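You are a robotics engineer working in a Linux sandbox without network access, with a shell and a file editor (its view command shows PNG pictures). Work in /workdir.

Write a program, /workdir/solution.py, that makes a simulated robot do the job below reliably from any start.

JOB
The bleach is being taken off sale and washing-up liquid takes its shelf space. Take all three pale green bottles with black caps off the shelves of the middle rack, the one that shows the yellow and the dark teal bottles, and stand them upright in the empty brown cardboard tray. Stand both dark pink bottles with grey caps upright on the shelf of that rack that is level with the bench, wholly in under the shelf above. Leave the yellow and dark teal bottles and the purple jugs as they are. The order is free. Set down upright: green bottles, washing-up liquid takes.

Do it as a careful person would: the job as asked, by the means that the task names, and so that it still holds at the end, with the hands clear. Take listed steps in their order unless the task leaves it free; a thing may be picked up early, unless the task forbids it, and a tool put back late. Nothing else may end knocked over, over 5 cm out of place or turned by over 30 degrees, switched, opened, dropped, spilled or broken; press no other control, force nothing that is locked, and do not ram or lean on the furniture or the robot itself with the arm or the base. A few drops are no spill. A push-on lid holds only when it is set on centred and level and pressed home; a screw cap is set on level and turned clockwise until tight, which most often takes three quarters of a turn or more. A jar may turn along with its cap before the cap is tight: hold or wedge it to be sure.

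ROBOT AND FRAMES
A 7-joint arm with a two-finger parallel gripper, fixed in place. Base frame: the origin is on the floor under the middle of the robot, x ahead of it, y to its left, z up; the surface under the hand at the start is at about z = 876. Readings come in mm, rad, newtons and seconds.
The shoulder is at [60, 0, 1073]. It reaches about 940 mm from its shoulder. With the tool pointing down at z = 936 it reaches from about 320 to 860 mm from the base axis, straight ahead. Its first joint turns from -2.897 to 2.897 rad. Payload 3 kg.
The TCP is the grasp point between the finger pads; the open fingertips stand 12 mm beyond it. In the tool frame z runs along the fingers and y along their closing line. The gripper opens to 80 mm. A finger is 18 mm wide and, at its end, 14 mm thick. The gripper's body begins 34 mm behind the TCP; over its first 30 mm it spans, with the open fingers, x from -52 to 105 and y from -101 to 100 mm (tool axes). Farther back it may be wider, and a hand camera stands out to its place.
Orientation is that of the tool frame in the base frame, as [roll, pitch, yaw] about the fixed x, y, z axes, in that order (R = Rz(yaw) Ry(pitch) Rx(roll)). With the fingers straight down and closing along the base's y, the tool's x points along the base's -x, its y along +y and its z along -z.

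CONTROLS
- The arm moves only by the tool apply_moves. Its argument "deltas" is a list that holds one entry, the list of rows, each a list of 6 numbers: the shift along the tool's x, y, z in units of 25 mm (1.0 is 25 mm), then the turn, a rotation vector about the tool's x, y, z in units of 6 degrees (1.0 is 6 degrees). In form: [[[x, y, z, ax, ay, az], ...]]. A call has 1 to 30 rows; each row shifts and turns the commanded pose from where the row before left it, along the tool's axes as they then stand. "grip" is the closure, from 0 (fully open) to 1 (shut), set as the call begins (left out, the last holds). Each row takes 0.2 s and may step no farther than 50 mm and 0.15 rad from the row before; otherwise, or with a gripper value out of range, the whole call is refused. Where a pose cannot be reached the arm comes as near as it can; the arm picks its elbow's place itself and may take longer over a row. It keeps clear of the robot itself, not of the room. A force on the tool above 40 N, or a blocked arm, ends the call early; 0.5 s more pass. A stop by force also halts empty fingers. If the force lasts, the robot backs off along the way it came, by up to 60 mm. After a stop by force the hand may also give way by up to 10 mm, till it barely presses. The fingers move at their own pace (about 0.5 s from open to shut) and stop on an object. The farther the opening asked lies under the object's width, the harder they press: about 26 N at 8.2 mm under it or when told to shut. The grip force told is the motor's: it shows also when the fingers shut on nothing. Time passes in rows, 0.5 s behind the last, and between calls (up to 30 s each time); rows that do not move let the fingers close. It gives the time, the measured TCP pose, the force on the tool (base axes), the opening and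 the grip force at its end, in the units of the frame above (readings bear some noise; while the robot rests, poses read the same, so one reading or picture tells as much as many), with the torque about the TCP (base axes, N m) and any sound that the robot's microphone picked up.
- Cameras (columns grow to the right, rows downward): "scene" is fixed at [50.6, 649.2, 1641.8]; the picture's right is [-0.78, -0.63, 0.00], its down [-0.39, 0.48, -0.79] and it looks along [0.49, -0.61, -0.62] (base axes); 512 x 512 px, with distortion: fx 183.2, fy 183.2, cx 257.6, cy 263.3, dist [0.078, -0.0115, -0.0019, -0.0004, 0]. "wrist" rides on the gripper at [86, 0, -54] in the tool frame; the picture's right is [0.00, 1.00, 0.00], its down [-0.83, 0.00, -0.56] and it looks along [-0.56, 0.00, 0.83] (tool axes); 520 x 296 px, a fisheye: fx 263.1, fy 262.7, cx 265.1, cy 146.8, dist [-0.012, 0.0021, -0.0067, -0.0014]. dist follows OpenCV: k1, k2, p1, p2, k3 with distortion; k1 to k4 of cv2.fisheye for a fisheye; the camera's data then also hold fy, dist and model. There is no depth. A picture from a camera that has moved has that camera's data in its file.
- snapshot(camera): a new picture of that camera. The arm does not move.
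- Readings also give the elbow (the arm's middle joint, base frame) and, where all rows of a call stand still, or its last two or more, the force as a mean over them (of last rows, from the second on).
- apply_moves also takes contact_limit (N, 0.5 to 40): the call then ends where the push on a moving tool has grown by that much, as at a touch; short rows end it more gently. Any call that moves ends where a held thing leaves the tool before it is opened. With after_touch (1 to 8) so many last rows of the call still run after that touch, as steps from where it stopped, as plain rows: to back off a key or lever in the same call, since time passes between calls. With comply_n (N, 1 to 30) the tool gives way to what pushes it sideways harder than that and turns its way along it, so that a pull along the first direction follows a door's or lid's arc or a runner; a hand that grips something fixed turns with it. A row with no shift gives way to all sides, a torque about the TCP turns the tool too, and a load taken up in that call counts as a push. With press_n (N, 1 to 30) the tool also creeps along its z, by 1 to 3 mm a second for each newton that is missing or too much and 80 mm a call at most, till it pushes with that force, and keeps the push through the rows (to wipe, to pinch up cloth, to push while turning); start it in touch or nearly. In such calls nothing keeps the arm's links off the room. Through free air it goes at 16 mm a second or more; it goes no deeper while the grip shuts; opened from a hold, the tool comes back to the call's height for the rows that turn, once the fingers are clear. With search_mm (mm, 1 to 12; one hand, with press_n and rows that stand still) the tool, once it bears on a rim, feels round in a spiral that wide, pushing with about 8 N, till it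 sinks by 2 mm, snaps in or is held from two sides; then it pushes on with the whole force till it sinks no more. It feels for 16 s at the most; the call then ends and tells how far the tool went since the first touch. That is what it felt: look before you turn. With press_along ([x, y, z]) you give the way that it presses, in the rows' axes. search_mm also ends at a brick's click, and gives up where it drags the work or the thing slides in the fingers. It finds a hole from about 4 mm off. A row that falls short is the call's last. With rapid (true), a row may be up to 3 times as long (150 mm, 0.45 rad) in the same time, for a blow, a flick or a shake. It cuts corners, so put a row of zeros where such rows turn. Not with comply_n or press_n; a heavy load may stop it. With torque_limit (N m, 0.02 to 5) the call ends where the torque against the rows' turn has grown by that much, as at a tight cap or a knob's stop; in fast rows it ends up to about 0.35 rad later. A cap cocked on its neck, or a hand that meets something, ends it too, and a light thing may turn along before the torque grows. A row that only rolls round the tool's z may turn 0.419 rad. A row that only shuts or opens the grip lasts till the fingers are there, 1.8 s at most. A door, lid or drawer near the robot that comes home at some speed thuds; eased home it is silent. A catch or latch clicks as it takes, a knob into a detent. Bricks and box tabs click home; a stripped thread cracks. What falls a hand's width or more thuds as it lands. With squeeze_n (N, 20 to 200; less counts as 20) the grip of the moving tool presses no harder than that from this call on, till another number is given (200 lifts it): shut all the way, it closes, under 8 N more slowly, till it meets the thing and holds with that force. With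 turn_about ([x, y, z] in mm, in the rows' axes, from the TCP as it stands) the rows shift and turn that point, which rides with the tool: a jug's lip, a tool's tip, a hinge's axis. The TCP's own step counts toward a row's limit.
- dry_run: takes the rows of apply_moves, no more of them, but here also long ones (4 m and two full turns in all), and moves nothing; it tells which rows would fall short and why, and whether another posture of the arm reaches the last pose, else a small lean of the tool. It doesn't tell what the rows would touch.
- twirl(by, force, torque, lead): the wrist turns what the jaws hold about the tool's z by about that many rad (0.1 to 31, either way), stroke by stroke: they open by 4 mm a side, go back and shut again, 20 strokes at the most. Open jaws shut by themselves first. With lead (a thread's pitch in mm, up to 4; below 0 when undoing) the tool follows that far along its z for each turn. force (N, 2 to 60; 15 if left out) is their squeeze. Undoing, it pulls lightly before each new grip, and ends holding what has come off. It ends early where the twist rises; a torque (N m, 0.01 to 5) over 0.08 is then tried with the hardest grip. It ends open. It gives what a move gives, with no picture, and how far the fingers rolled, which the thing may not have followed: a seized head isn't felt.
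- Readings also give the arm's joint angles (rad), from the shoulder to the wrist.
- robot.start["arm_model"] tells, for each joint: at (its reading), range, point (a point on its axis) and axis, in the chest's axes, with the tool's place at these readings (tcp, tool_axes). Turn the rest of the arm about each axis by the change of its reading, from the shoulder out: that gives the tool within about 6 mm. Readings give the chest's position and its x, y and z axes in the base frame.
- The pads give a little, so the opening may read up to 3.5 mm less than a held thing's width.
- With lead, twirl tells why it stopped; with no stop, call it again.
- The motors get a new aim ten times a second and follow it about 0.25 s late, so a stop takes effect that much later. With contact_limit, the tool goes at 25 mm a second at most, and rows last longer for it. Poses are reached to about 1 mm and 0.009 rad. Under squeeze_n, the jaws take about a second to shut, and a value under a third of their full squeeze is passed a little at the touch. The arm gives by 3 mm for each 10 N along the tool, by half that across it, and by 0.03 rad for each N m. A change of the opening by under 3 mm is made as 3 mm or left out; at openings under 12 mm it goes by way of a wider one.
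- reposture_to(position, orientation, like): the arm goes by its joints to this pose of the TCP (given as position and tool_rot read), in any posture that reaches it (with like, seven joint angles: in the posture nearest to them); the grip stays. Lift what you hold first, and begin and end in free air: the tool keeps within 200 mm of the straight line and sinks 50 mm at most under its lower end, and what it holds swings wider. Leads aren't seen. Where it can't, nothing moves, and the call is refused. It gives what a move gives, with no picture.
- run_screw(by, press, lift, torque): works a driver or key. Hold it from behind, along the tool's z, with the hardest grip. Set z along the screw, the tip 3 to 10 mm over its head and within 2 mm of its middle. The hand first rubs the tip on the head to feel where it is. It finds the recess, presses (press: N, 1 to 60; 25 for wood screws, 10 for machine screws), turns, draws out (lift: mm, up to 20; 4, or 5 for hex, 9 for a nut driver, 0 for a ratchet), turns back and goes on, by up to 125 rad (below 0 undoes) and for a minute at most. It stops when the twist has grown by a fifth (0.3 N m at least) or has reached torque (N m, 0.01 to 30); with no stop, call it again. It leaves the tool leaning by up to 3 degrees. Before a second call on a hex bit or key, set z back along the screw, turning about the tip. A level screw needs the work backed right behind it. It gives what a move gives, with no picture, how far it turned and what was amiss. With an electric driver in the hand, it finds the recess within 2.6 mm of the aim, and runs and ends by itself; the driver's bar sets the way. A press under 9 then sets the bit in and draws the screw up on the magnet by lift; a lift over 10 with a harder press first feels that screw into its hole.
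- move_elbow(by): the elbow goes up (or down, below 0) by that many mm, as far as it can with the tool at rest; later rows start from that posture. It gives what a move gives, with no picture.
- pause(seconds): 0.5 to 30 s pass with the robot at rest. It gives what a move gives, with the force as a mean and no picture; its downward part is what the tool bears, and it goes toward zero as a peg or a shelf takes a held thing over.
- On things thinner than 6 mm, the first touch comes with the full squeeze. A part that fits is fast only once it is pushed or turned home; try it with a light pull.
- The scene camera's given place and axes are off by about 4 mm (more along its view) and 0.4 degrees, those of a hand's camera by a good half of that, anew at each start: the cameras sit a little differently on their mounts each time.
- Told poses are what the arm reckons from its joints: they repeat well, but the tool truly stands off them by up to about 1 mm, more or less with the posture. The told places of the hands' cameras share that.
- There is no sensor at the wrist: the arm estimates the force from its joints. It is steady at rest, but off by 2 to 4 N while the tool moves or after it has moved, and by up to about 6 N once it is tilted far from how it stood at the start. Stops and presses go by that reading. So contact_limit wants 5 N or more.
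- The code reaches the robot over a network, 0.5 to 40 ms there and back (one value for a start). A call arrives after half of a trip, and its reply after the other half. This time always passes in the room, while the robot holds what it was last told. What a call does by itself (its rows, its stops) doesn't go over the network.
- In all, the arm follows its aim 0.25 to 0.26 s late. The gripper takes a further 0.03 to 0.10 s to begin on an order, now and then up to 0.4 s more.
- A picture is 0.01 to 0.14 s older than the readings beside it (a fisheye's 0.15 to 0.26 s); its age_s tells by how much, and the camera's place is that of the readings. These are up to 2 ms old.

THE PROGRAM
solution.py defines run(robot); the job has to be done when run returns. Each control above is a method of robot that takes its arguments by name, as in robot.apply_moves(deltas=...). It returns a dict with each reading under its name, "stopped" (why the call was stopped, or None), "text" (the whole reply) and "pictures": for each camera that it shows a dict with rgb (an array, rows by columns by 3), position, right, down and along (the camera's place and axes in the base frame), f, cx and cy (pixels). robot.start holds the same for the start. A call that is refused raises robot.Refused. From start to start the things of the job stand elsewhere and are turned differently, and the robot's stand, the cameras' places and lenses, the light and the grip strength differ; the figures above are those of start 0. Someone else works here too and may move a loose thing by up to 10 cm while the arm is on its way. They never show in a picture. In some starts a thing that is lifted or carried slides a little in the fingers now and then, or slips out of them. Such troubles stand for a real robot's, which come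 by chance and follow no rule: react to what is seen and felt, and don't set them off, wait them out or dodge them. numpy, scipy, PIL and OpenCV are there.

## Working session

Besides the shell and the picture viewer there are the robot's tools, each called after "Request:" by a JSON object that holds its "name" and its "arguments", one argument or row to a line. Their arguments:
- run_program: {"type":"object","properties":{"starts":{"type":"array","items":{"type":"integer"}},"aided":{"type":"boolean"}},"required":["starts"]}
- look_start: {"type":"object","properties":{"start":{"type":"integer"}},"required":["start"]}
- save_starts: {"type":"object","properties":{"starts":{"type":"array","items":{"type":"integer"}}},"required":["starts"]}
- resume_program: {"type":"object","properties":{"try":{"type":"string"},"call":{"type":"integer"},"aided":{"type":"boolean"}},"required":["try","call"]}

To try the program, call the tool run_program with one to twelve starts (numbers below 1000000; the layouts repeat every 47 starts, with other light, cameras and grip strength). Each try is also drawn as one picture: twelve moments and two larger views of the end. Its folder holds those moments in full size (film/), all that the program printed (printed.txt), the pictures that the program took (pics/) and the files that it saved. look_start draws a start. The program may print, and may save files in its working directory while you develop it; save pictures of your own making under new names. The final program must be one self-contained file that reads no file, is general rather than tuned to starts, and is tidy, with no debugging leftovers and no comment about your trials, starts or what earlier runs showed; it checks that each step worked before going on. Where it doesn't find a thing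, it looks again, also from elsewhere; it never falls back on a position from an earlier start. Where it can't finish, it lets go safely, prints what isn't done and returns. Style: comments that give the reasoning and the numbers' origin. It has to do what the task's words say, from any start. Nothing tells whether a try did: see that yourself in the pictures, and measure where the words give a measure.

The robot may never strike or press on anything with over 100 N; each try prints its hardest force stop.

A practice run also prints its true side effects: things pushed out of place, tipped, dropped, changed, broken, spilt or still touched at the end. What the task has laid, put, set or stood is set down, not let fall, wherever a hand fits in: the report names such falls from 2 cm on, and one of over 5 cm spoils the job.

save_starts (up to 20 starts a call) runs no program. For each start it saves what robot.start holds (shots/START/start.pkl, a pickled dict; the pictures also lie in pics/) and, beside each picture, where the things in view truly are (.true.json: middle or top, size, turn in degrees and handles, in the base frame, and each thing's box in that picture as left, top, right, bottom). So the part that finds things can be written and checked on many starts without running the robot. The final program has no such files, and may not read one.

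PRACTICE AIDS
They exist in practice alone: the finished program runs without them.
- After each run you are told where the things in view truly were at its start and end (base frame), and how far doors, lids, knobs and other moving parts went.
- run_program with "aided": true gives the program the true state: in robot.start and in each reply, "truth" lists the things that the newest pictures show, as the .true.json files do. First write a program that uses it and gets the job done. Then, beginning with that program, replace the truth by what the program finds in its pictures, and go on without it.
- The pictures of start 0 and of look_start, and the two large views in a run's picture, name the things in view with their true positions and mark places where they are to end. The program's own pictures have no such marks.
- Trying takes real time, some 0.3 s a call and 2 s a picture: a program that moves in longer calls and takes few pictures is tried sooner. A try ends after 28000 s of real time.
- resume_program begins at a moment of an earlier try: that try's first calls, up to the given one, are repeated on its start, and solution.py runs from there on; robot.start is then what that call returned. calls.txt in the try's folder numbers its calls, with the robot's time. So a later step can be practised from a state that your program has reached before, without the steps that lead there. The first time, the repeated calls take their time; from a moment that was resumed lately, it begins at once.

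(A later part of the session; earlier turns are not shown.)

```bash
cd /workdir && wc -l src/*.py dev/*.py && cat src/a_arm.py src/b_world.py
```

```text
   116 src/a_arm.py
   231 src/b_world.py
   229 src/c_plan.py
   206 src/d1_picture.py
   170 src/d2_things.py
   101 src/e_hand.py
   280 src/f_job.py
    59 dev/aided_eyes.py
     7 dev/build.py
    28 dev/cam.py
    17 dev/data.py
    34 dev/ex.py
    57 dev/fake.py
    32 dev/kin.py
    12 dev/kin0.py
    10 dev/plot.py
    14 dev/pv.py
  1345 dev/solp.py
    10 dev/t1.py
    27 dev/t10.py
    21 dev/t11.py
     6 dev/t12.py
    17 dev/t13.py
     9 dev/t2.py
    24 dev/t3.py
     8 dev/t4.py
    30 dev/t5.py
     9 dev/t6.py
    36 dev/t7.py
    14 dev/t8.py
    12 dev/t9.py
    14 dev/t_g2.py
    13 dev/t_grasp.py
    17 dev/t_p2.py
    20 dev/t_path.py
    16 dev/t_roll.py
    17 dev/truthworld.py
  3268 total
import functools

import cv2
import numpy as np
from scipy import ndimage
from scipy.linalg import solve_banded
from scipy.optimize import minimize
from scipy.spatial.transform import Rotation as Rot

UP = np.array([0.0, 0.0, 1.0])


def unit(angle):
    return np.array([np.cos(angle), np.sin(angle)])


def norm(v):
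    return np.sqrt((v * v).sum(-1))


# ------------------------------------------------------------------ the arm
# Link lengths and twists (modified Denavit-Hartenberg; mm, quarter turns), the joints' senses, zeros and
# ranges, all as robot.start["arm_model"] tells them.
SHOULDER = np.array([60.0, 0.0, 1073.0])
LINKS = [(0, 0, 0), (0, 0, -1), (0, 316, 1), (82.5, 0, 1), (-82.5, 384, -1), (0, 0, 1), (88, 0, 1)]
TOOL_LENGTH = 207.0
SENSE = np.array([1, 1, 1, -1, 1, -1, 1.0])
ZERO = np.array([0, 0, 0, 0, 0, np.pi, np.pi])
Q_MIN = np.array([-2.862, -1.727, -2.862, 0.105, -2.862, -0.575, -3.647])
Q_MAX = np.array([2.862, 1.727, 2.862, 3.036, 2.862, 3.124, 2.076])
Q_SPARE = 0.08  # plans keep this far from the joints' ends, as the arm's own posture differs a little
LEVER = 200.0  # mm that one rad of the tool's turn counts for


def frames(q):
    """Axes (n, 8, 3, 3) and origins (n, 8, 3) of the seven links and the tool for postures q (n, 7)."""
    t = np.atleast_2d(q) * SENSE + ZERO
    c, s = np.cos(t)[..., None], np.sin(t)[..., None]
    R, P = np.empty((len(t), 8, 3, 3)), np.empty((len(t), 8, 3))
    (x, y, z), p = np.eye(3), SHOULDER
    for i, (a, d, twist) in enumerate(LINKS):
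        if twist:
            y, z = twist * z, -twist * y
        p = p + a * x + d * z
        x, y = c[:, i] * x + s[:, i] * y, c[:, i] * y - s[:, i] * x
        R[:, i, :, 0], R[:, i, :, 1], R[:, i, :, 2], P[:, i] = x, y, z, p
    R[:, 7], P[:, 7] = R[:, 6], p + TOOL_LENGTH * z
    return R, P


def tool_pose(q):
    R, P = frames(q)
    return (P[0, 7], R[0, 7]) if np.ndim(q) == 1 else (P[:, 7], R[:, 7])


def jacobian(R, P):
    """(n, 6, 7): the TCP's shift and the tool's turn (times LEVER) for each joint."""
    axes = R[:, :7, :, 2] * SENSE[:, None]
    return np.concatenate([np.cross(axes, P[:, 7:] - P[:, :7]), LEVER * axes], 2).transpose(0, 2, 1)


def least_step(J, error, damping=3.0):
    """The smallest joint step that removes the error."""
    Jt = J.transpose(0, 2, 1)
    return (Jt @ np.linalg.solve(J @ Jt + damping ** 2 * np.eye(J.shape[1]), error[..., None]))[..., 0]


def self_motion(J):
    """The joint direction that swings the elbow and leaves the tool at rest."""
    return np.linalg.svd(J)[2][:, -1]


def solve_ik(p, R, q, rounds=30, spare=Q_SPARE):
    """Postures for the tool pose (p, R), from q by smallest steps, as the arm does itself; and the miss."""
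    q = np.atleast_2d(q)
    for _ in range(rounds):
        F, P = frames(q)
        turn = Rot.from_matrix(R @ F[:, 7].transpose(0, 2, 1)).as_rotvec()
        error = np.concatenate([p - P[:, 7], LEVER * turn], 1)
        if np.abs(error).max() < 0.05:
            break
        step = least_step(jacobian(F, P), error)
        step *= 0.5 / np.maximum(0.5, np.abs(step).max(1, keepdims=True))
        q = np.clip(q + step, Q_MIN + spare, Q_MAX - spare)
    return q, norm(error)


def tool_axes(yaw, pitch, camera_up=False):
    """Fingers pointing along yaw and down by pitch, closing along a level line."""
    yaw, pitch, side = np.broadcast_arrays(yaw, pitch, np.where(camera_up, -1.0, 1.0))
    z = np.stack([np.cos(yaw) * np.cos(pitch), np.sin(yaw) * np.cos(pitch), -np.sin(pitch)], -1)
    y = np.stack([-np.sin(yaw) * side, np.cos(yaw) * side, 0 * side], -1)
    return np.stack([np.cross(y, z), y, z], -1)


# Balls (x, y, z, radius) that cover each link in its own axes. Those of the upper arm and forearm are 6 mm
# oversize, because the elbow's place is only foreseen, not commanded.
ARM_BALLS = {
    0: [(0, -75, 0, 62), (0, -25, 0, 62), (0, -35, -65, 62), (0, 0, -130, 66), (0, 0, -190, 72)],
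    1: [(0, 0, 75, 62), (0, 0, 25, 62), (0, -65, 35, 62), (0, -125, 5, 64), (0, -175, 0, 64)],
    2: [(0, 0, -95, 66), (30, 25, -55, 64), (82, 58, 0, 62), (82, 20, 0, 62)],
    3: [(0, 0, 20, 62), (0, 0, 58, 62), (-45, 40, 30, 64), (-82, 95, 0, 66)],
    4: [(0, 0, -230, 64), (0, 30, -190, 58), (0, 65, -155, 44), (0, 82, -115, 40), (0, 90, -75, 41),
        (0, 90, -40, 45), (0, 82, 0, 55), (0, 40, 0, 57)],
    5: [(0, 0, 6, 53), (45, 8, 4, 52), (88, 43, 0, 52), (88, 10, 0, 49), (88, -20, 0, 49)],
    6: [(0, 0, 55, 48), (0, 0, 80, 48), (0, -42, 84, 29), (0, -64, 86, 25)],
}
# The hand in the tool's axes: its body (y within 101, from 34 mm behind the TCP), the block on its -x side
# (out to 52), and the camera with its stalk (out to 105 and more).
HAND_BALLS = ([(0, y, -56, 24) for y in (-78, -52, -26, 0, 26, 52, 78)]
              + [(0, y, -84, 30) for y in (-73, -44, -15, 15, 44, 73)]
              + [(x, y, -46, 13) for x in (-8, 8) for y in (-89, 89)]
              + [(-40, y, z, 17) for y in (-14, 14) for z in (-52, -72)]
              + [(0, 85, -112, 16), (42, 0, -92, 15), (64, 0, -80, 15), (88, 0, -58, 25)])
CAMERA_AT = np.array([86.0, 0.0, -54.0])
FINGER_BALLS = [(8, 3, 11), (11, -13, 12), (14, -28, 14)]  # out from the pad's face, z, radius
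# ------------------------------------------------------------------ shapes and distances
# A solid is an upright box with rounded edges: x, y, yaw, half length, half width, edge radius, foot, top.
def solid(xy, yaw, half_x, half_y, radius, foot, top):
    return xy[0], xy[1], yaw, half_x, half_y, radius, foot, top


# The robot's own plate and the mast with its head, measured in the pictures.
ROBOT_SOLIDS = [solid((-20, 40), 0, 185, 170, 0, 680, 745), solid((-160, 168), 0, 32, 32, 32, 700, 1600),
                solid((-140, 168), 0, 45, 98, 20, 1515, 1620)]


def solid_gap(s, c, ball):
    """Distance of balls (centres c; radius, added radius, half height: so also upright drums) from solids s."""
    dx, dy = c[..., 0] - s[..., 0], c[..., 1] - s[..., 1]
    a = np.abs(dx * s[..., 2] + dy * s[..., 3]) - s[..., 4]
    b = np.abs(dy * s[..., 2] - dx * s[..., 3]) - s[..., 5]
    flat = (np.sqrt(np.maximum(a, 0) ** 2 + np.maximum(b, 0) ** 2) + np.minimum(np.maximum(a, b), 0)
            - s[..., 6] - ball[..., 1])
    high = np.abs(c[..., 2] - s[..., 7]) - s[..., 8] - ball[..., 2]
    return (np.sqrt(np.maximum(flat, 0) ** 2 + np.maximum(high, 0) ** 2) + np.minimum(np.maximum(flat, high), 0)
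            - ball[..., 0])


class Space:
    """The arm, with its fingers at some opening and perhaps a load, among solids."""

    def __init__(self, solids, opening, load=None):
        """load: (up, drums), the room's up in the tool's axes and (centre in these axes, radius, half height)."""
        balls = [(link, *b, 0, 0) for link, bs in ARM_BALLS.items() for b in bs]
        balls += [(7, *b, 0, 0) for b in HAND_BALLS]
        balls += [(7, 0, side * (opening / 2 + y), z, r, 0, 0) for y, z, r in FINGER_BALLS for side in (-1, 1)]
        self.up, drums = load or (None, [])
        balls += [(7, *centre, 0, r, h) for centre, r, h in drums]
        balls = np.array(balls, float)
        self.link, self.local, self.ball = balls[:, 0].astype(int), balls[:, 1:4], balls[:, 4:]
        self.starts = np.searchsorted(self.link, np.arange(9))
        self.reach = self.ball[:, :1] + self.ball[:, [1, 1, 2]]
        self.reach[(self.link == 0) & (self.local[:, 2] < -100)] = -1e4  # the arm's foot meets nothing new

        x, y, yaw, hx, hy, r, foot, top = np.array(list(solids) + ROBOT_SOLIDS, float).T
        c, s = np.cos(yaw), np.sin(yaw)
        self.solids = np.stack([x, y, c, s, hx - r, hy - r, r, (foot + top) / 2, (top - foot) / 2], 1)
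        self.middle = self.solids[:, [0, 1, 7]]
        self.extent = np.stack([abs(c) * hx + abs(s) * hy, abs(s) * hx + abs(c) * hy, (top - foot) / 2], 1)

        # The hand and its load against the shoulder, the upper arm and the thick part of the forearm.
        late = np.flatnonzero((self.link >= 5) & ((self.ball[:, 0] > 23) | (self.ball[:, 1] > 0)))
        forearm = np.flatnonzero(self.link == 4)[:5]
        pairs = [(i, j) for i in late for j in np.flatnonzero(self.link <= 1)]
        pairs += [(i, j) for i in late if self.link[i] == 7 for j in forearm]
        self.pair_a, self.pair_b = np.array(pairs).T
        size = self.ball[:, 0] + np.hypot(self.ball[:, 1], self.ball[:, 2])
        self.pair_size = size[self.pair_a] + size[self.pair_b]

    def centres(self, R, P):
        out = np.empty((len(R), len(self.link), 3))
        for k in range(8):
            part = slice(self.starts[k], self.starts[k + 1])
            out[:, part] = self.local[part] @ R[:, k].transpose(0, 2, 1) + P[:, k, None]
        return out

    def near(self, C, within):
        """Posture, ball and solid numbers and the gap, for all pairs whose bounding boxes come within this."""
        low, high = (C - self.reach).min((0, 1)) - within, (C + self.reach).max((0, 1)) + within
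        some = np.flatnonzero(((self.middle + self.extent > low) & (self.middle - self.extent < high)).all(1))
        close = True
        for k in range(3):
            limit = (self.reach[:, k, None] + self.extent[some, k] + within).astype(np.float32)
            close = close & (np.abs(C[..., k, None].astype(np.float32)
                                    - self.middle[some, k].astype(np.float32)) < limit)
        n, b, s = np.nonzero(close)
        return n, b, some[s], solid_gap(self.solids[some[s]], C[n, b], self.ball[b])

    def gap(self, q, within=40.0):
        """The least clearance at each posture, up to the given bound."""
        q = np.atleast_2d(q)
        if len(q) == 0:
            return np.zeros(0)
        if len(q) > 200:
            return np.concatenate([self.gap(q[i:i + 200], within) for i in range(0, len(q), 200)])
        C = self.centres(*frames(q))
        out = np.minimum(within, (norm(C[:, self.pair_a] - C[:, self.pair_b]) - self.pair_size).min(1))
        n, _, _, d = self.near(C, within)
        np.minimum.at(out, n, d)
        return out

    def contacts(self, R, P, within):
        """Posture number, gap and the gap's slope by the joints, for all pairs that come within this."""
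        C = self.centres(R, P)
        n, b, s, d = self.near(C, within)
        n, b, s, d = (v[d < within] for v in (n, b, s, d))
        away = (solid_gap(self.solids[s][:, None], C[n, b][:, None] + 0.1 * np.eye(3), self.ball[b][:, None])
                - d[:, None]) / 0.1
        between = C[:, self.pair_a] - C[:, self.pair_b]
        own = norm(between) - self.pair_size
        m, k = np.nonzero(own < within)
        first = np.concatenate([0 * n, self.link[self.pair_b[k]] + 1])
        n, b, d = np.concatenate([n, m]), np.concatenate([b, self.pair_a[k]]), np.concatenate([d, own[m, k]])
        away = np.concatenate([away, between[m, k] / norm(between[m, k])[:, None]])
        axes = R[n, :7, :, 2] * SENSE[:, None]
        slope = (np.cross(axes, C[n, b][:, None] - P[n, :7]) * away[:, None]).sum(2)
        joints = np.arange(7)
        return n, d, slope * ((joints >= first[:, None]) & (joints <= self.link[b][:, None]))

    def level(self, q, rounds=3):
        """The nearest postures in which the load hangs upright, and whether that was reached."""
        if self.up is None:
            return q, np.ones(len(q), bool)
        for _ in range(rounds):
            R, P = frames(q)
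            lean = np.cross(R[:, 7] @ self.up, UP)[:, :2]
            q = np.clip(q + least_step(jacobian(R, P)[:, 3:5], LEVER * lean), Q_MIN + Q_SPARE, Q_MAX - Q_SPARE)
        return q, (frames(q)[0][:, 7] @ self.up)[:, 2] > np.cos(0.02)


# ------------------------------------------------------------------ the rack and the goods
BENCH = 876.0  # the bench top and the shelf that is level with it
UPPER = 1250.0  # the next shelf up
# The rack's build, measured in its own axes (u into it from its front, v to the left from its middle).
POST_INSIDE, BAY, RACK_DEPTH, LIP = 490.0, 533.0, 382.0, 30.0
DECKS = (UPPER, 1613.0, 1985.0)
CARD_DROP = 75.0  # a price card hangs down this far from a deck's top
TRAY_HALF, TRAY_HEIGHT, TRAY_WALL = np.array([150.0, 100.0]), 60.0, 4.0

# Each kind of goods as a stack of (foot, top, half depth, half width, edge radius, shift to the left),
# measured in pictures rectified to the thing's own plane.
STACKS = {
    "green": [(0, 155, 35, 35, 35, 0), (155, 172, 30, 30, 30, 0), (172, 184, 23, 23, 23, 0), (184, 206, 16, 16, 16, 0)],
    "pink": [(0, 145, 33, 33, 33, 0), (145, 165, 29, 29, 29, 0), (165, 182, 22, 22, 22, 0), (182, 216, 16, 16, 16, 0)],
    "purple": [(0, 195, 29, 59, 20, 0), (195, 214, 28, 52, 22, 0), (214, 226, 23, 38, 20, 3),
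               (226, 253, 17, 17, 17, 5)],
    "yellow": [(0, 198, 23, 38, 15, 0), (198, 209, 21, 29, 17, 0), (209, 243, 19, 19, 19, 0)],
    "teal": [(0, 135, 25, 47, 18, 0), (135, 155, 24, 38, 18, 9), (155, 175, 22, 27, 20, 19),
             (175, 214, 18, 19, 18, 21)],
}
GRIP_HEIGHT = {"green": 198.0, "pink": 207.0}  # on the cap, with the fingertips just clear of the shoulder


class Plan2D:
    """A place and a turn in the plan view, with the axes that go with them."""

    def __init__(self, xy, yaw):
        self.xy, self.yaw = np.array(xy, float), yaw

    def to_base(self, uv):
        return self.xy + np.asarray(uv) @ [unit(self.yaw), unit(self.yaw + np.pi / 2)]

    def to_own(self, xy):
        return (np.asarray(xy)[..., :2] - self.xy) @ [unit(-self.yaw), unit(np.pi / 2 - self.yaw)]

    def point(self, u, v, z):
        u, v, z = np.broadcast_arrays(u, v, z)
        return np.concatenate([self.to_base(np.stack([u, v], -1)), z[..., None]], -1)

    def box(self, u0, u1, v0, v1, foot, top, radius=0):
        middle = self.to_base([(u0 + u1) / 2, (v0 + v1) / 2])
        return solid(middle, self.yaw, abs(u1 - u0) / 2, abs(v1 - v0) / 2, radius, foot, top)


class Thing(Plan2D):
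    def __init__(self, kind, xy, z, yaw=0.0):
        super().__init__(xy, yaw)
        self.kind, self.z, self.moves = kind, z, 0

    def solids(self):
        if self.kind == "tray":
            (a, b), w, z, top = TRAY_HALF, TRAY_WALL, self.z, self.z + TRAY_HEIGHT
            return [self.box(-a, a, -b, b, z, z + w), self.box(-a, a, -b, w - b, z, top), self.box(-a, a, b - w, b, z, top),
                    self.box(-a, w - a, -b, b, z, top), self.box(a - w, a, -b, b, z, top)]
        return [self.box(-a, a, left - b, left + b, self.z + foot, self.z + top, r)
                for foot, top, a, b, r, left in STACKS[self.kind]]

    def grip_point(self):
        return np.array([*self.xy, self.z + GRIP_HEIGHT[self.kind]])

    def as_load(self, R):
        """This bottle as it hangs from a tool with axes R that holds it by the cap."""
        up = R.T @ UP
        return up, [(up * ((foot + top) / 2 - GRIP_HEIGHT[self.kind]), r, (top - foot) / 2)
                    for foot, top, r, *_ in STACKS[self.kind]]


def rack_solids(rack, cards):
    """Bench, decks, posts, wall, the racks at either side (shut off whole), the sign and the price cards."""
    out = [rack.box(-420, RACK_DEPTH, -1000, 1600, BENCH - 60, BENCH),
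           rack.box(RACK_DEPTH, RACK_DEPTH + 100, -BAY, BAY, 0, 2100),
           rack.box(-3, RACK_DEPTH, -BAY, BAY, DECKS[1] - LIP, 2100),
           rack.box(0, RACK_DEPTH, -BAY, BAY, UPPER - LIP, UPPER),
           rack.box(-25, 0, -POST_INSIDE + 5, -900, 1335, 1900)]
    for side in (-1, 1):
        out += [rack.box(-3, 12, side * POST_INSIDE, side * BAY, BENCH, 2100),
                rack.box(RACK_DEPTH - 12, RACK_DEPTH, side * POST_INSIDE, side * BAY, BENCH, 2100),
                rack.box(-12, RACK_DEPTH, side * BAY, side * 1600, BENCH, 2100)]
    return out + [rack.box(-5, 2, v0, v1, deck - CARD_DROP, deck) for v0, v1, deck in cards]


class Scene:
    """What is known of the room."""

    def __init__(self, camera):
        self.rack = None
        self.things, self.cards, self.clutter = [], [], []
        self.fixtures = [solid(camera, 0, 50, 50, 50, camera[2] - 50, camera[2] + 50)]  # the scene camera

    def solids(self, *without):
        if self.rack is None:
            # Until the rack is found the arm keeps near its base and high up, where it started.
            return self.fixtures + [solid((inner + 300) * unit(a), a, 300, 600, 0, 0, top)
                                    for a in np.radians([-90, -45, 0, 45, 90]) for inner, top in ((545, 2500), (270, 1100))]
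        return (self.fixtures + rack_solids(self.rack, self.cards) + self.clutter
                + [s for thing in self.things if thing not in without for s in thing.solids()])

    def screens(self):
        """What hides things from a camera, apart from other things."""
        return rack_solids(self.rack, self.cards)[2:]

    def of_kind(self, *kinds):
        return [thing for thing in self.things if thing.kind in kinds]

    @property
    def tray(self):
        return next(iter(self.of_kind("tray")), None)

    def in_place(self, thing):
        if thing.kind == "green":
            return bool(self.tray) and thing.z < UPPER and (np.abs(self.tray.to_own(thing.xy)) < TRAY_HALF - 30).all()
        u, v = self.rack.to_own(thing.xy)
        return thing.z < UPPER and u > 50 and abs(v) < POST_INSIDE - 33

    def pending(self):
        return [thing for thing in self.of_kind("green", "pink") if not self.in_place(thing)]
```

```bash
cd /workdir && cat src/c_plan.py src/e_hand.py
```

```text
# ------------------------------------------------------------------ planning
RNG = np.random.default_rng(0)
Q_WEIGHT = np.array([1.0, 1.0, 0.8, 0.8, 0.45, 0.45, 0.3])  # by how far each joint swings the arm
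PLAIN = np.array([0, 0, 0.03, 0, 0.01, 0, 0])  # a slight liking for an untwisted upper arm and forearm
SOFT = 11.0  # mm; the cost of nearness falls by a factor e over this


def nearness(space, q, R, P, margin=-np.inf):
    """Cost of each posture for being near things (steeply so within margin) or joint ends: value, slope and
    curvature (Gauss-Newton)."""
    n, d, slope = space.contacts(R, P, 4 * SOFT)
    steep = np.exp(-np.maximum(d, -5) / SOFT)
    r = steep * (1 + np.maximum(-5 - d, 0) / SOFT) - np.exp(-4) + 0.5 * np.maximum(margin - d, 0)
    dr = -(steep / SOFT + 0.5 * (d < margin))[:, None] * slope
    over = 5 * (np.maximum(q - Q_MAX + 0.25, 0) - np.maximum(Q_MIN + 0.25 - q, 0))
    cost, g, H = (over ** 2).sum(1), 5 * over, 25.0 * (over != 0)[:, None] * np.eye(7)
    np.add.at(cost, n, r * r)
    np.add.at(g, n, r[:, None] * dr)
    np.add.at(H, n, dr[:, :, None] * dr[:, None])
    return cost, g, H


def aim_error(R, P, points, axes, any_yaw):
    """The tool's miss (mm) from these points and axes, and its slope by the joints."""
    turn = np.cross(UP, (R[:, 7] @ axes[:, 2, :, None])[..., 0])
    slope = jacobian(R, P)
    if any_yaw:
        slope[:, 5] = 0
    else:
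        y, wanted = R[:, 7, :, 1], axes[:, :, 1]
        turn[:, 2] = np.arctan2(np.cross(wanted, y)[:, 2], (wanted * y)[:, :2].sum(1))
    return np.concatenate([P[:, 7] - points, LEVER * turn], 1), slope


def postures_at(space, points, axes, any_yaw=True, tries=60, keep=6):
    """For each aim (a point and tool axes, which may turn about the vertical) the roomiest few postures that
    reach it. Returns them with their clearance and the number of their aim."""
    points, axes = np.broadcast_arrays(np.reshape(points, (-1, 3, 1)), np.reshape(axes, (-1, 3, 3)))
    points = points[..., 0]
    aim = np.repeat(np.arange(len(points)), tries)
    q = RNG.uniform(Q_MIN, Q_MAX, (len(aim), 7))
    q[:, 0] = np.arctan2(points[aim, 1], points[aim, 0] - SHOULDER[0]) + RNG.uniform(-1.3, 1.3, len(aim))
    q[:, 1], q[:, 3] = RNG.uniform(-1.0, 1.5, len(aim)), RNG.uniform(0.6, 2.6, len(aim))

    def stepped(step, limit):
        step = step * limit / np.maximum(limit, np.abs(step).max(1, keepdims=True))
        return np.clip(q + step, Q_MIN + Q_SPARE, Q_MAX - Q_SPARE)

    for _ in range(25):
        error, slope = aim_error(*frames(q), points[aim], axes[aim], any_yaw)
        q = stepped(least_step(slope, -error, 10.0), 0.5)
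    good = (norm(error) < 60) & ((frames(q)[0][:, 7, 2] * axes[aim, 2]).sum(1) > 0)
    q, aim = q[good], aim[good]
    # From there each posture slides, with the TCP in place, to where it has the most room. Those that have become
    # alike or stay stuck in something are dropped on the way.
    for turn in range(29):
        if len(q) == 0:
            return q, np.zeros(0), aim
        R, P = frames(q)
        error, slope = aim_error(R, P, points[aim], axes[aim], any_yaw)
        cost, g, H = nearness(space, q, R, P)
        cost, g = cost + (PLAIN * q * q).sum(1), g + PLAIN * q
        St = slope.transpose(0, 2, 1)
        step = -np.linalg.solve(H + St @ slope + 1.5 * np.eye(7), g[..., None] + St @ error[..., None])[..., 0]
        if turn < 28:
            q = stepped(step, 0.3 if turn < 16 else 0.1 if turn < 24 else 0.01)
        if turn in (3, 9, 28):
            most = {3: tries // 3, 9: max(keep, tries // 6), 28: keep}[turn]
            chosen = [[] for _ in points]
            for i in np.argsort(cost + 0.2 * (error ** 2).sum(1)):
                own = chosen[aim[i]]
                if len(own) < most and (turn < 28 or norm(error[i]) < 1.0) and (
                        not own or norm((q[own] - q[i]) * Q_WEIGHT).min() > 0.3):
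                    own.append(i)
            chosen = np.array(sum(chosen, []), int)
            q, aim = q[chosen], aim[chosen]
    return q, space.gap(q), aim


STEP = 0.022  # weighted rad between a path's postures: 15 mm or so at the hand


def respace(path, step=STEP):
    along = np.concatenate([[0], np.cumsum(norm(np.diff(path, axis=0) * Q_WEIGHT) + 1e-9)])
    at = np.linspace(0, along[-1], max(4, int(along[-1] / step) + 2))
    return np.stack([np.interp(at, along, column) for column in path.T], 1)


def slide(space, q, targets, twists, margin, steps=12):
    """Branches from the postures q. Each heads for its target or, where it has a twist, shifts and turns the tool
    by it, and slides along whatever is in its way. Returns their postures and how many of each are free."""
    trail, count, alive = [], np.zeros(len(q), int), np.ones(len(q), bool)
    by_tool = norm(twists) > 0
    stiff = np.diag(Q_WEIGHT ** 2)
    for turn in range(steps + 1):
        R, P = frames(q)
        J = jacobian(R, P)
        n, d, slope = space.contacts(R, P, margin + 25)
        if turn:
            alive[n[d < margin]] = False
            alive &= norm((q - last) * Q_WEIGHT) > 0.1 * STEP
            count += alive
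            trail.append(q)
        if turn == steps or not alive.any():
            break
        want = np.where(by_tool[:, None], least_step(J, twists, 20.0), targets - q)
        want *= np.minimum(1, 1.4 * STEP / (norm(want * Q_WEIGHT) + 1e-9))[:, None]
        H, g = np.tile(stiff, (len(q), 1, 1)), want @ stiff
        if space.up is not None:
            lean, tip = np.cross(R[:, 7] @ space.up, UP)[:, :2], J[:, 3:5] / LEVER
            H, g = H + 300 * tip.transpose(0, 2, 1) @ tip, g + 300 * (lean[:, None] @ tip)[:, 0]
        step, held, stuck = want, np.zeros(len(n), bool), np.zeros(q.shape, bool)
        for _ in range(3):
            new = ~held & (d + (slope * step[n]).sum(1) < margin + 2)
            np.add.at(H, n[new], 1e-3 * slope[new, :, None] * slope[new, None])
            np.add.at(g, n[new], 1e-3 * slope[new] * np.minimum(margin + 2.5 - d[new, None], 3))
            held |= new
            stuck |= np.where(step < 0, q + step < Q_MIN + Q_SPARE, q + step > Q_MAX - Q_SPARE)
            step = np.linalg.solve(H + 1e3 * stuck[:, None] * np.eye(7), g[..., None])[..., 0]
        step *= np.minimum(1, 1.5 * STEP / (norm(step * Q_WEIGHT) + 1e-9))[:, None]
        last, q = q, np.clip(q + step, Q_MIN + Q_SPARE / 2, Q_MAX - Q_SPARE / 2)
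    return np.stack(trail, 1), count


def search(space, starts, goals, margin, rounds):
    """A rough free path from one of the starts to one of the goals: two random trees that grow towards each
    other, a batch of branches at a time."""
    nodes = [starts, goals]
    ways = [[q[None] for q in ends] for ends in nodes]  # the path from its root to each node
    places = [tool_pose(ends)[0] for ends in nodes]

    def nearest(side, q):
        a, b = nodes[side] * Q_WEIGHT, q * Q_WEIGHT
        square = (a * a).sum(1) - 2 * b @ a.T + (b * b).sum(1)[:, None]
        return square.argmin(1), square.min(1)

    for turn in range(rounds):
        side = turn % 2
        own, other = nodes[side], nodes[1 - side]
        # Some branches head for the other tree, some for anywhere ...
        lures = np.unique(np.r_[RNG.integers(len(other), size=30), np.arange(len(other))[-20:]])
        lures = lures[np.argsort(nearest(side, other[lures])[1])]
        lures = np.r_[lures[:3], RNG.choice(lures, 4)]
        anywhere = np.vstack([RNG.uniform(Q_MIN, Q_MAX, (3, 7)), RNG.choice(other, 4) + RNG.normal(0, 0.6, (4, 7))])
        targets = np.vstack([other[lures], anywhere])
        # ... and some shift and turn the hand from the tree's lonely ends, which is what gets out of narrows.
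        picks = RNG.integers(len(own), size=40)
        picks = picks[np.argsort((norm(places[side][picks, None] - places[side]) < 60).sum(1))[:10]]
        twists = np.vstack([np.zeros((len(targets), 6)), RNG.normal(0, 1, (10, 6)) * [70, 70, 25, 10, 10, 35]])
        roots = np.r_[nearest(side, targets)[0], picks]
        trails, count = slide(space, own[roots], np.vstack([targets, own[picks]]), twists, margin)
        for k in np.flatnonzero(count):
            way = np.vstack([ways[side][roots[k]], trails[k, :count[k]]])
            if k < len(lures) and norm((way[-1] - targets[k]) * Q_WEIGHT) < 0.6 * STEP:
                path = np.vstack([way, ways[1 - side][lures[k]][::-1]])
                return path[::-1] if side else path
            ways[side].append(way)
        nodes[side] = np.array([way[-1] for way in ways[side]])
        places[side] = tool_pose(nodes[side])[0]
    return None


def polish(space, path, margin, rounds=36):
    """Shorten the path and move it away from things. Where it is narrow it is also freed of elbow swings, which
    rows cannot command."""
    for turn in range(rounds):
        if turn % 9 == 0:
            path = respace(path)
        n = len(path)
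        R, P = frames(path)
        J = jacobian(R, P)
        _, g, H = nearness(space, path, R, P, margin)
        g, H = 10 * STEP * g, 10 * STEP * H
        if space.up is not None:
            lean, slope = -np.cross(R[:, 7] @ space.up, UP)[:, :2], J[:, 3:5] / LEVER
            g += 3000 * (lean[:, None] @ slope)[:, 0]
            H += 3000 * slope.transpose(0, 2, 1) @ slope
        if turn % 3 == 0:
            narrow = ndimage.maximum_filter1d(np.clip((32 - space.gap(path)) / 14, 0, 1), 7)
        swing = self_motion(J[1:] + J[:-1])
        link = (np.diag(Q_WEIGHT ** 2 + 0.1)
                + (1.5 + 25 * narrow[1:, None, None]) * swing[:, :, None] * swing[:, None]) / STEP
        pull = (link @ np.diff(path, axis=0)[..., None])[..., 0]
        g[1:] += pull
        g[:-1] -= pull
        H[1:] += link
        H[:-1] += link
        H += 0.25 * np.eye(7)
        H[[0, -1]] += 1e9 * np.eye(7)
        band = np.zeros((27, 7 * n))
        for i in range(7):
            for j in range(7):
                band[13 + i - j, j::7] = H[:, i, j]
                band[6 + i - j, 7 + j::7] = band[20 + i - j, j:-7:7] = -link[:, i, j]
        step = -solve_banded((13, 13), band, g.ravel()).reshape(n, 7)
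        limit = 0.08 if turn < rounds - 6 else 0.015
        step *= min(0.8, limit / (norm(step * Q_WEIGHT).max() + 1e-9))
        path = path + step
    return path


def least_gap(space, path):
    """The clearance along a path; below zero if it runs into a joint's end."""
    ends = path[[0, -1]]
    if (path < np.minimum(Q_MIN + 0.03, ends.min(0) - 0.01)).any() or (
            path > np.maximum(Q_MAX - 0.03, ends.max(0) + 0.01)).any():
        return -99.0
    return space.gap(respace(path, STEP / 3)).min()


def find_path(space, starts, goals, rounds=150, wanted=8.0):
    """A smooth path with the wanted clearance if there is one, else with half of it; else None. Its ends may have
    less, but it gets no closer than they are."""
    starts, goals = np.atleast_2d(starts), np.atleast_2d(goals)
    if len(starts) == 0 or len(goals) == 0:
        return None
    if len(starts) == len(goals) == 1 and norm((starts - goals) * Q_WEIGHT) < STEP:
        return np.vstack([starts, goals])
    tight = min(space.gap(starts).max(), space.gap(goals).max()) - 1
    if tight < -3:
        return None
    for margin in (wanted, wanted / 2):
        margin = min(margin, tight)
        rough = search(space, starts[space.gap(starts) > margin], goals[space.gap(goals) > margin], margin, rounds)
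        if rough is not None:
            path = polish(space, rough, margin)
            if least_gap(space, path) > margin - 1.5:
                return path
    return None
# ------------------------------------------------------------------ driving the arm
class Trouble(Exception):
    """A step did not go as planned."""


class Lost(Trouble):
    """The load has left the fingers."""


class Arm:
    def __init__(self, robot):
        self.robot, self.holding = robot, None
        self.read(robot.start)

    def read(self, reply):
        self.q, self.p = np.array(reply["joint angles"]), np.array(reply["position"])
        self.R = Rot.from_euler("xyz", reply["tool_rot"]).as_matrix()
        self.width, self.force = reply["grip_width"], np.array(reply["wrist_force"])
        return reply

    def rows(self, points, axes, **options):
        """One call through these tool poses. Counting from the measured pose makes up for the arm's sag."""
        p, R = np.vstack([self.p, points]), np.concatenate([self.R[None], axes])
        back = R[:-1].transpose(0, 2, 1)
        shift = (back @ np.diff(p, axis=0)[..., None])[..., 0] / 25
        turn = Rot.from_matrix(back @ R[1:]).as_rotvec() / np.radians(6)
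        return self.read(self.robot.apply_moves(deltas=[np.hstack([shift, turn]).tolist()], **options))

    def shift(self, by, step, **options):
        n = int(np.clip(np.ceil(norm(by) / step), 1, 30))
        return self.rows(self.p + np.arange(1, n + 1)[:, None] / n * by, np.repeat(self.R[None], n, 0), **options)

    def grip(self, opening):
        self.read(self.robot.apply_moves(deltas=[[[0.0] * 6] * 2], grip=float(1 - opening / 80)))

    def check(self, reply):
        if self.holding and self.width < 20:
            raise Lost(f"the {self.holding} bottle slipped out of the fingers")
        if reply["stopped"]:
            raise Trouble(f"the arm was stopped ({reply['stopped']})")

    def swing_elbow(self, q):
        """To posture q, which has the tool where it is, in small steps so that the tool stays in place."""
        start = self.q
        p, R = tool_pose(q)
        for f in np.linspace(0, 1, int(np.abs(q - start).max() / 0.3) + 2)[1:]:
            like = solve_ik(p, R, start + f * (q - start), spare=0.02)[0][0]
            try:
                self.check(self.read(self.robot.reposture_to(
                    position=p.tolist(), orientation=Rot.from_matrix(R).as_euler("xyz").tolist(), like=like.tolist())))
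            except self.robot.Refused as why:
                raise Trouble(f"the elbow could not be swung ({why})")

    def foresee(self, space, path, least):
        """How many postures of the path rows alone will follow with this clearance, the elbow going its own way."""
        q, own = self.q, []
        for planned, p, R in zip(path, *tool_pose(path)):
            q, miss = solve_ik(p, R, q, 6, spare=0.0)
            spare = [np.minimum(each - Q_MIN, Q_MAX - each) for each in (q[0], planned)]
            if miss[0] > 1.0 or np.abs(q[0] - planned).max() > 0.6 or (spare[0] < np.minimum(spare[1] - 0.04, 0.1)).any():
                break
            own.append(q[0])
        return int(np.cumprod(space.gap(np.reshape(own, (-1, 7))) > least[:len(own)]).sum())

    def follow(self, space, path):
        """Drive along a path: by rows as far as they keep to it, then the elbow is put right where there is room."""
        path = respace(path, STEP / 2)
        room = space.gap(path)
        at, swung = 0, False
        while at < len(path) - 1:
            end = at + self.foresee(space, path[at + 1:], np.minimum(room[at + 1:] - 2.5, 18))
            if end == at and swung:  # a swing leaves the elbow a few mm off; the links' balls allow for that
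                end = at + self.foresee(space, path[at + 1:at + 9], np.minimum(room[at + 1:] - 7, 5))
                if end == at:
                    raise Trouble("the arm cannot keep to its path")
            elif end < len(path) - 1:
                roomy = at + np.flatnonzero(room[at:end + 1] >= min(room[at:end + 1].max(), 20))
                if not swung and (end == at or (roomy[0] == at and np.abs(self.q - path[at]).max() > 0.08)):
                    self.swing_elbow(path[at])
                    swung = True
                    continue
                end = roomy[-1] if roomy[-1] > at else end
            at, swung = at + self.glide(path[at:end + 1], room[at:end + 1]), False

    def glide(self, path, room):
        """One call along as much of the path as fits in it; returns how many postures that was. The arm lags
        0.25 s and cuts corners, so rows are short where it is narrow."""
        p, R = tool_pose(path)
        pace = np.clip(0.9 * ndimage.minimum_filter1d(room, 7), 7, 30 if self.holding else 38)[1:]
        turn = Rot.from_matrix(R[:-1].transpose(0, 2, 1) @ R[1:]).magnitude()
        rows = np.cumsum(np.max([norm(np.diff(p, axis=0)), 330 * turn, 220 * np.abs(np.diff(path, axis=0)).max(1)], 0)
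                         / pace + 1e-6)
        count = max(1, int((rows < 27).sum()))
        n = int(np.ceil(rows[count - 1])) + 2
        ramp = np.minimum(1, np.minimum(np.arange(n) + 1, n - np.arange(n)) / 3)  # the bottle must not swing
        at = np.interp(np.cumsum(ramp) / ramp.sum() * rows[count - 1], np.r_[0, rows], np.arange(len(path)))
        p, R = tool_pose(np.stack([np.interp(at, np.arange(len(path)), column) for column in path.T], 1))
        self.check(self.rows(p, R))
        if norm(self.p - p[-1]) > 6:
            raise Trouble("the arm fell short of its path")
        return count
```

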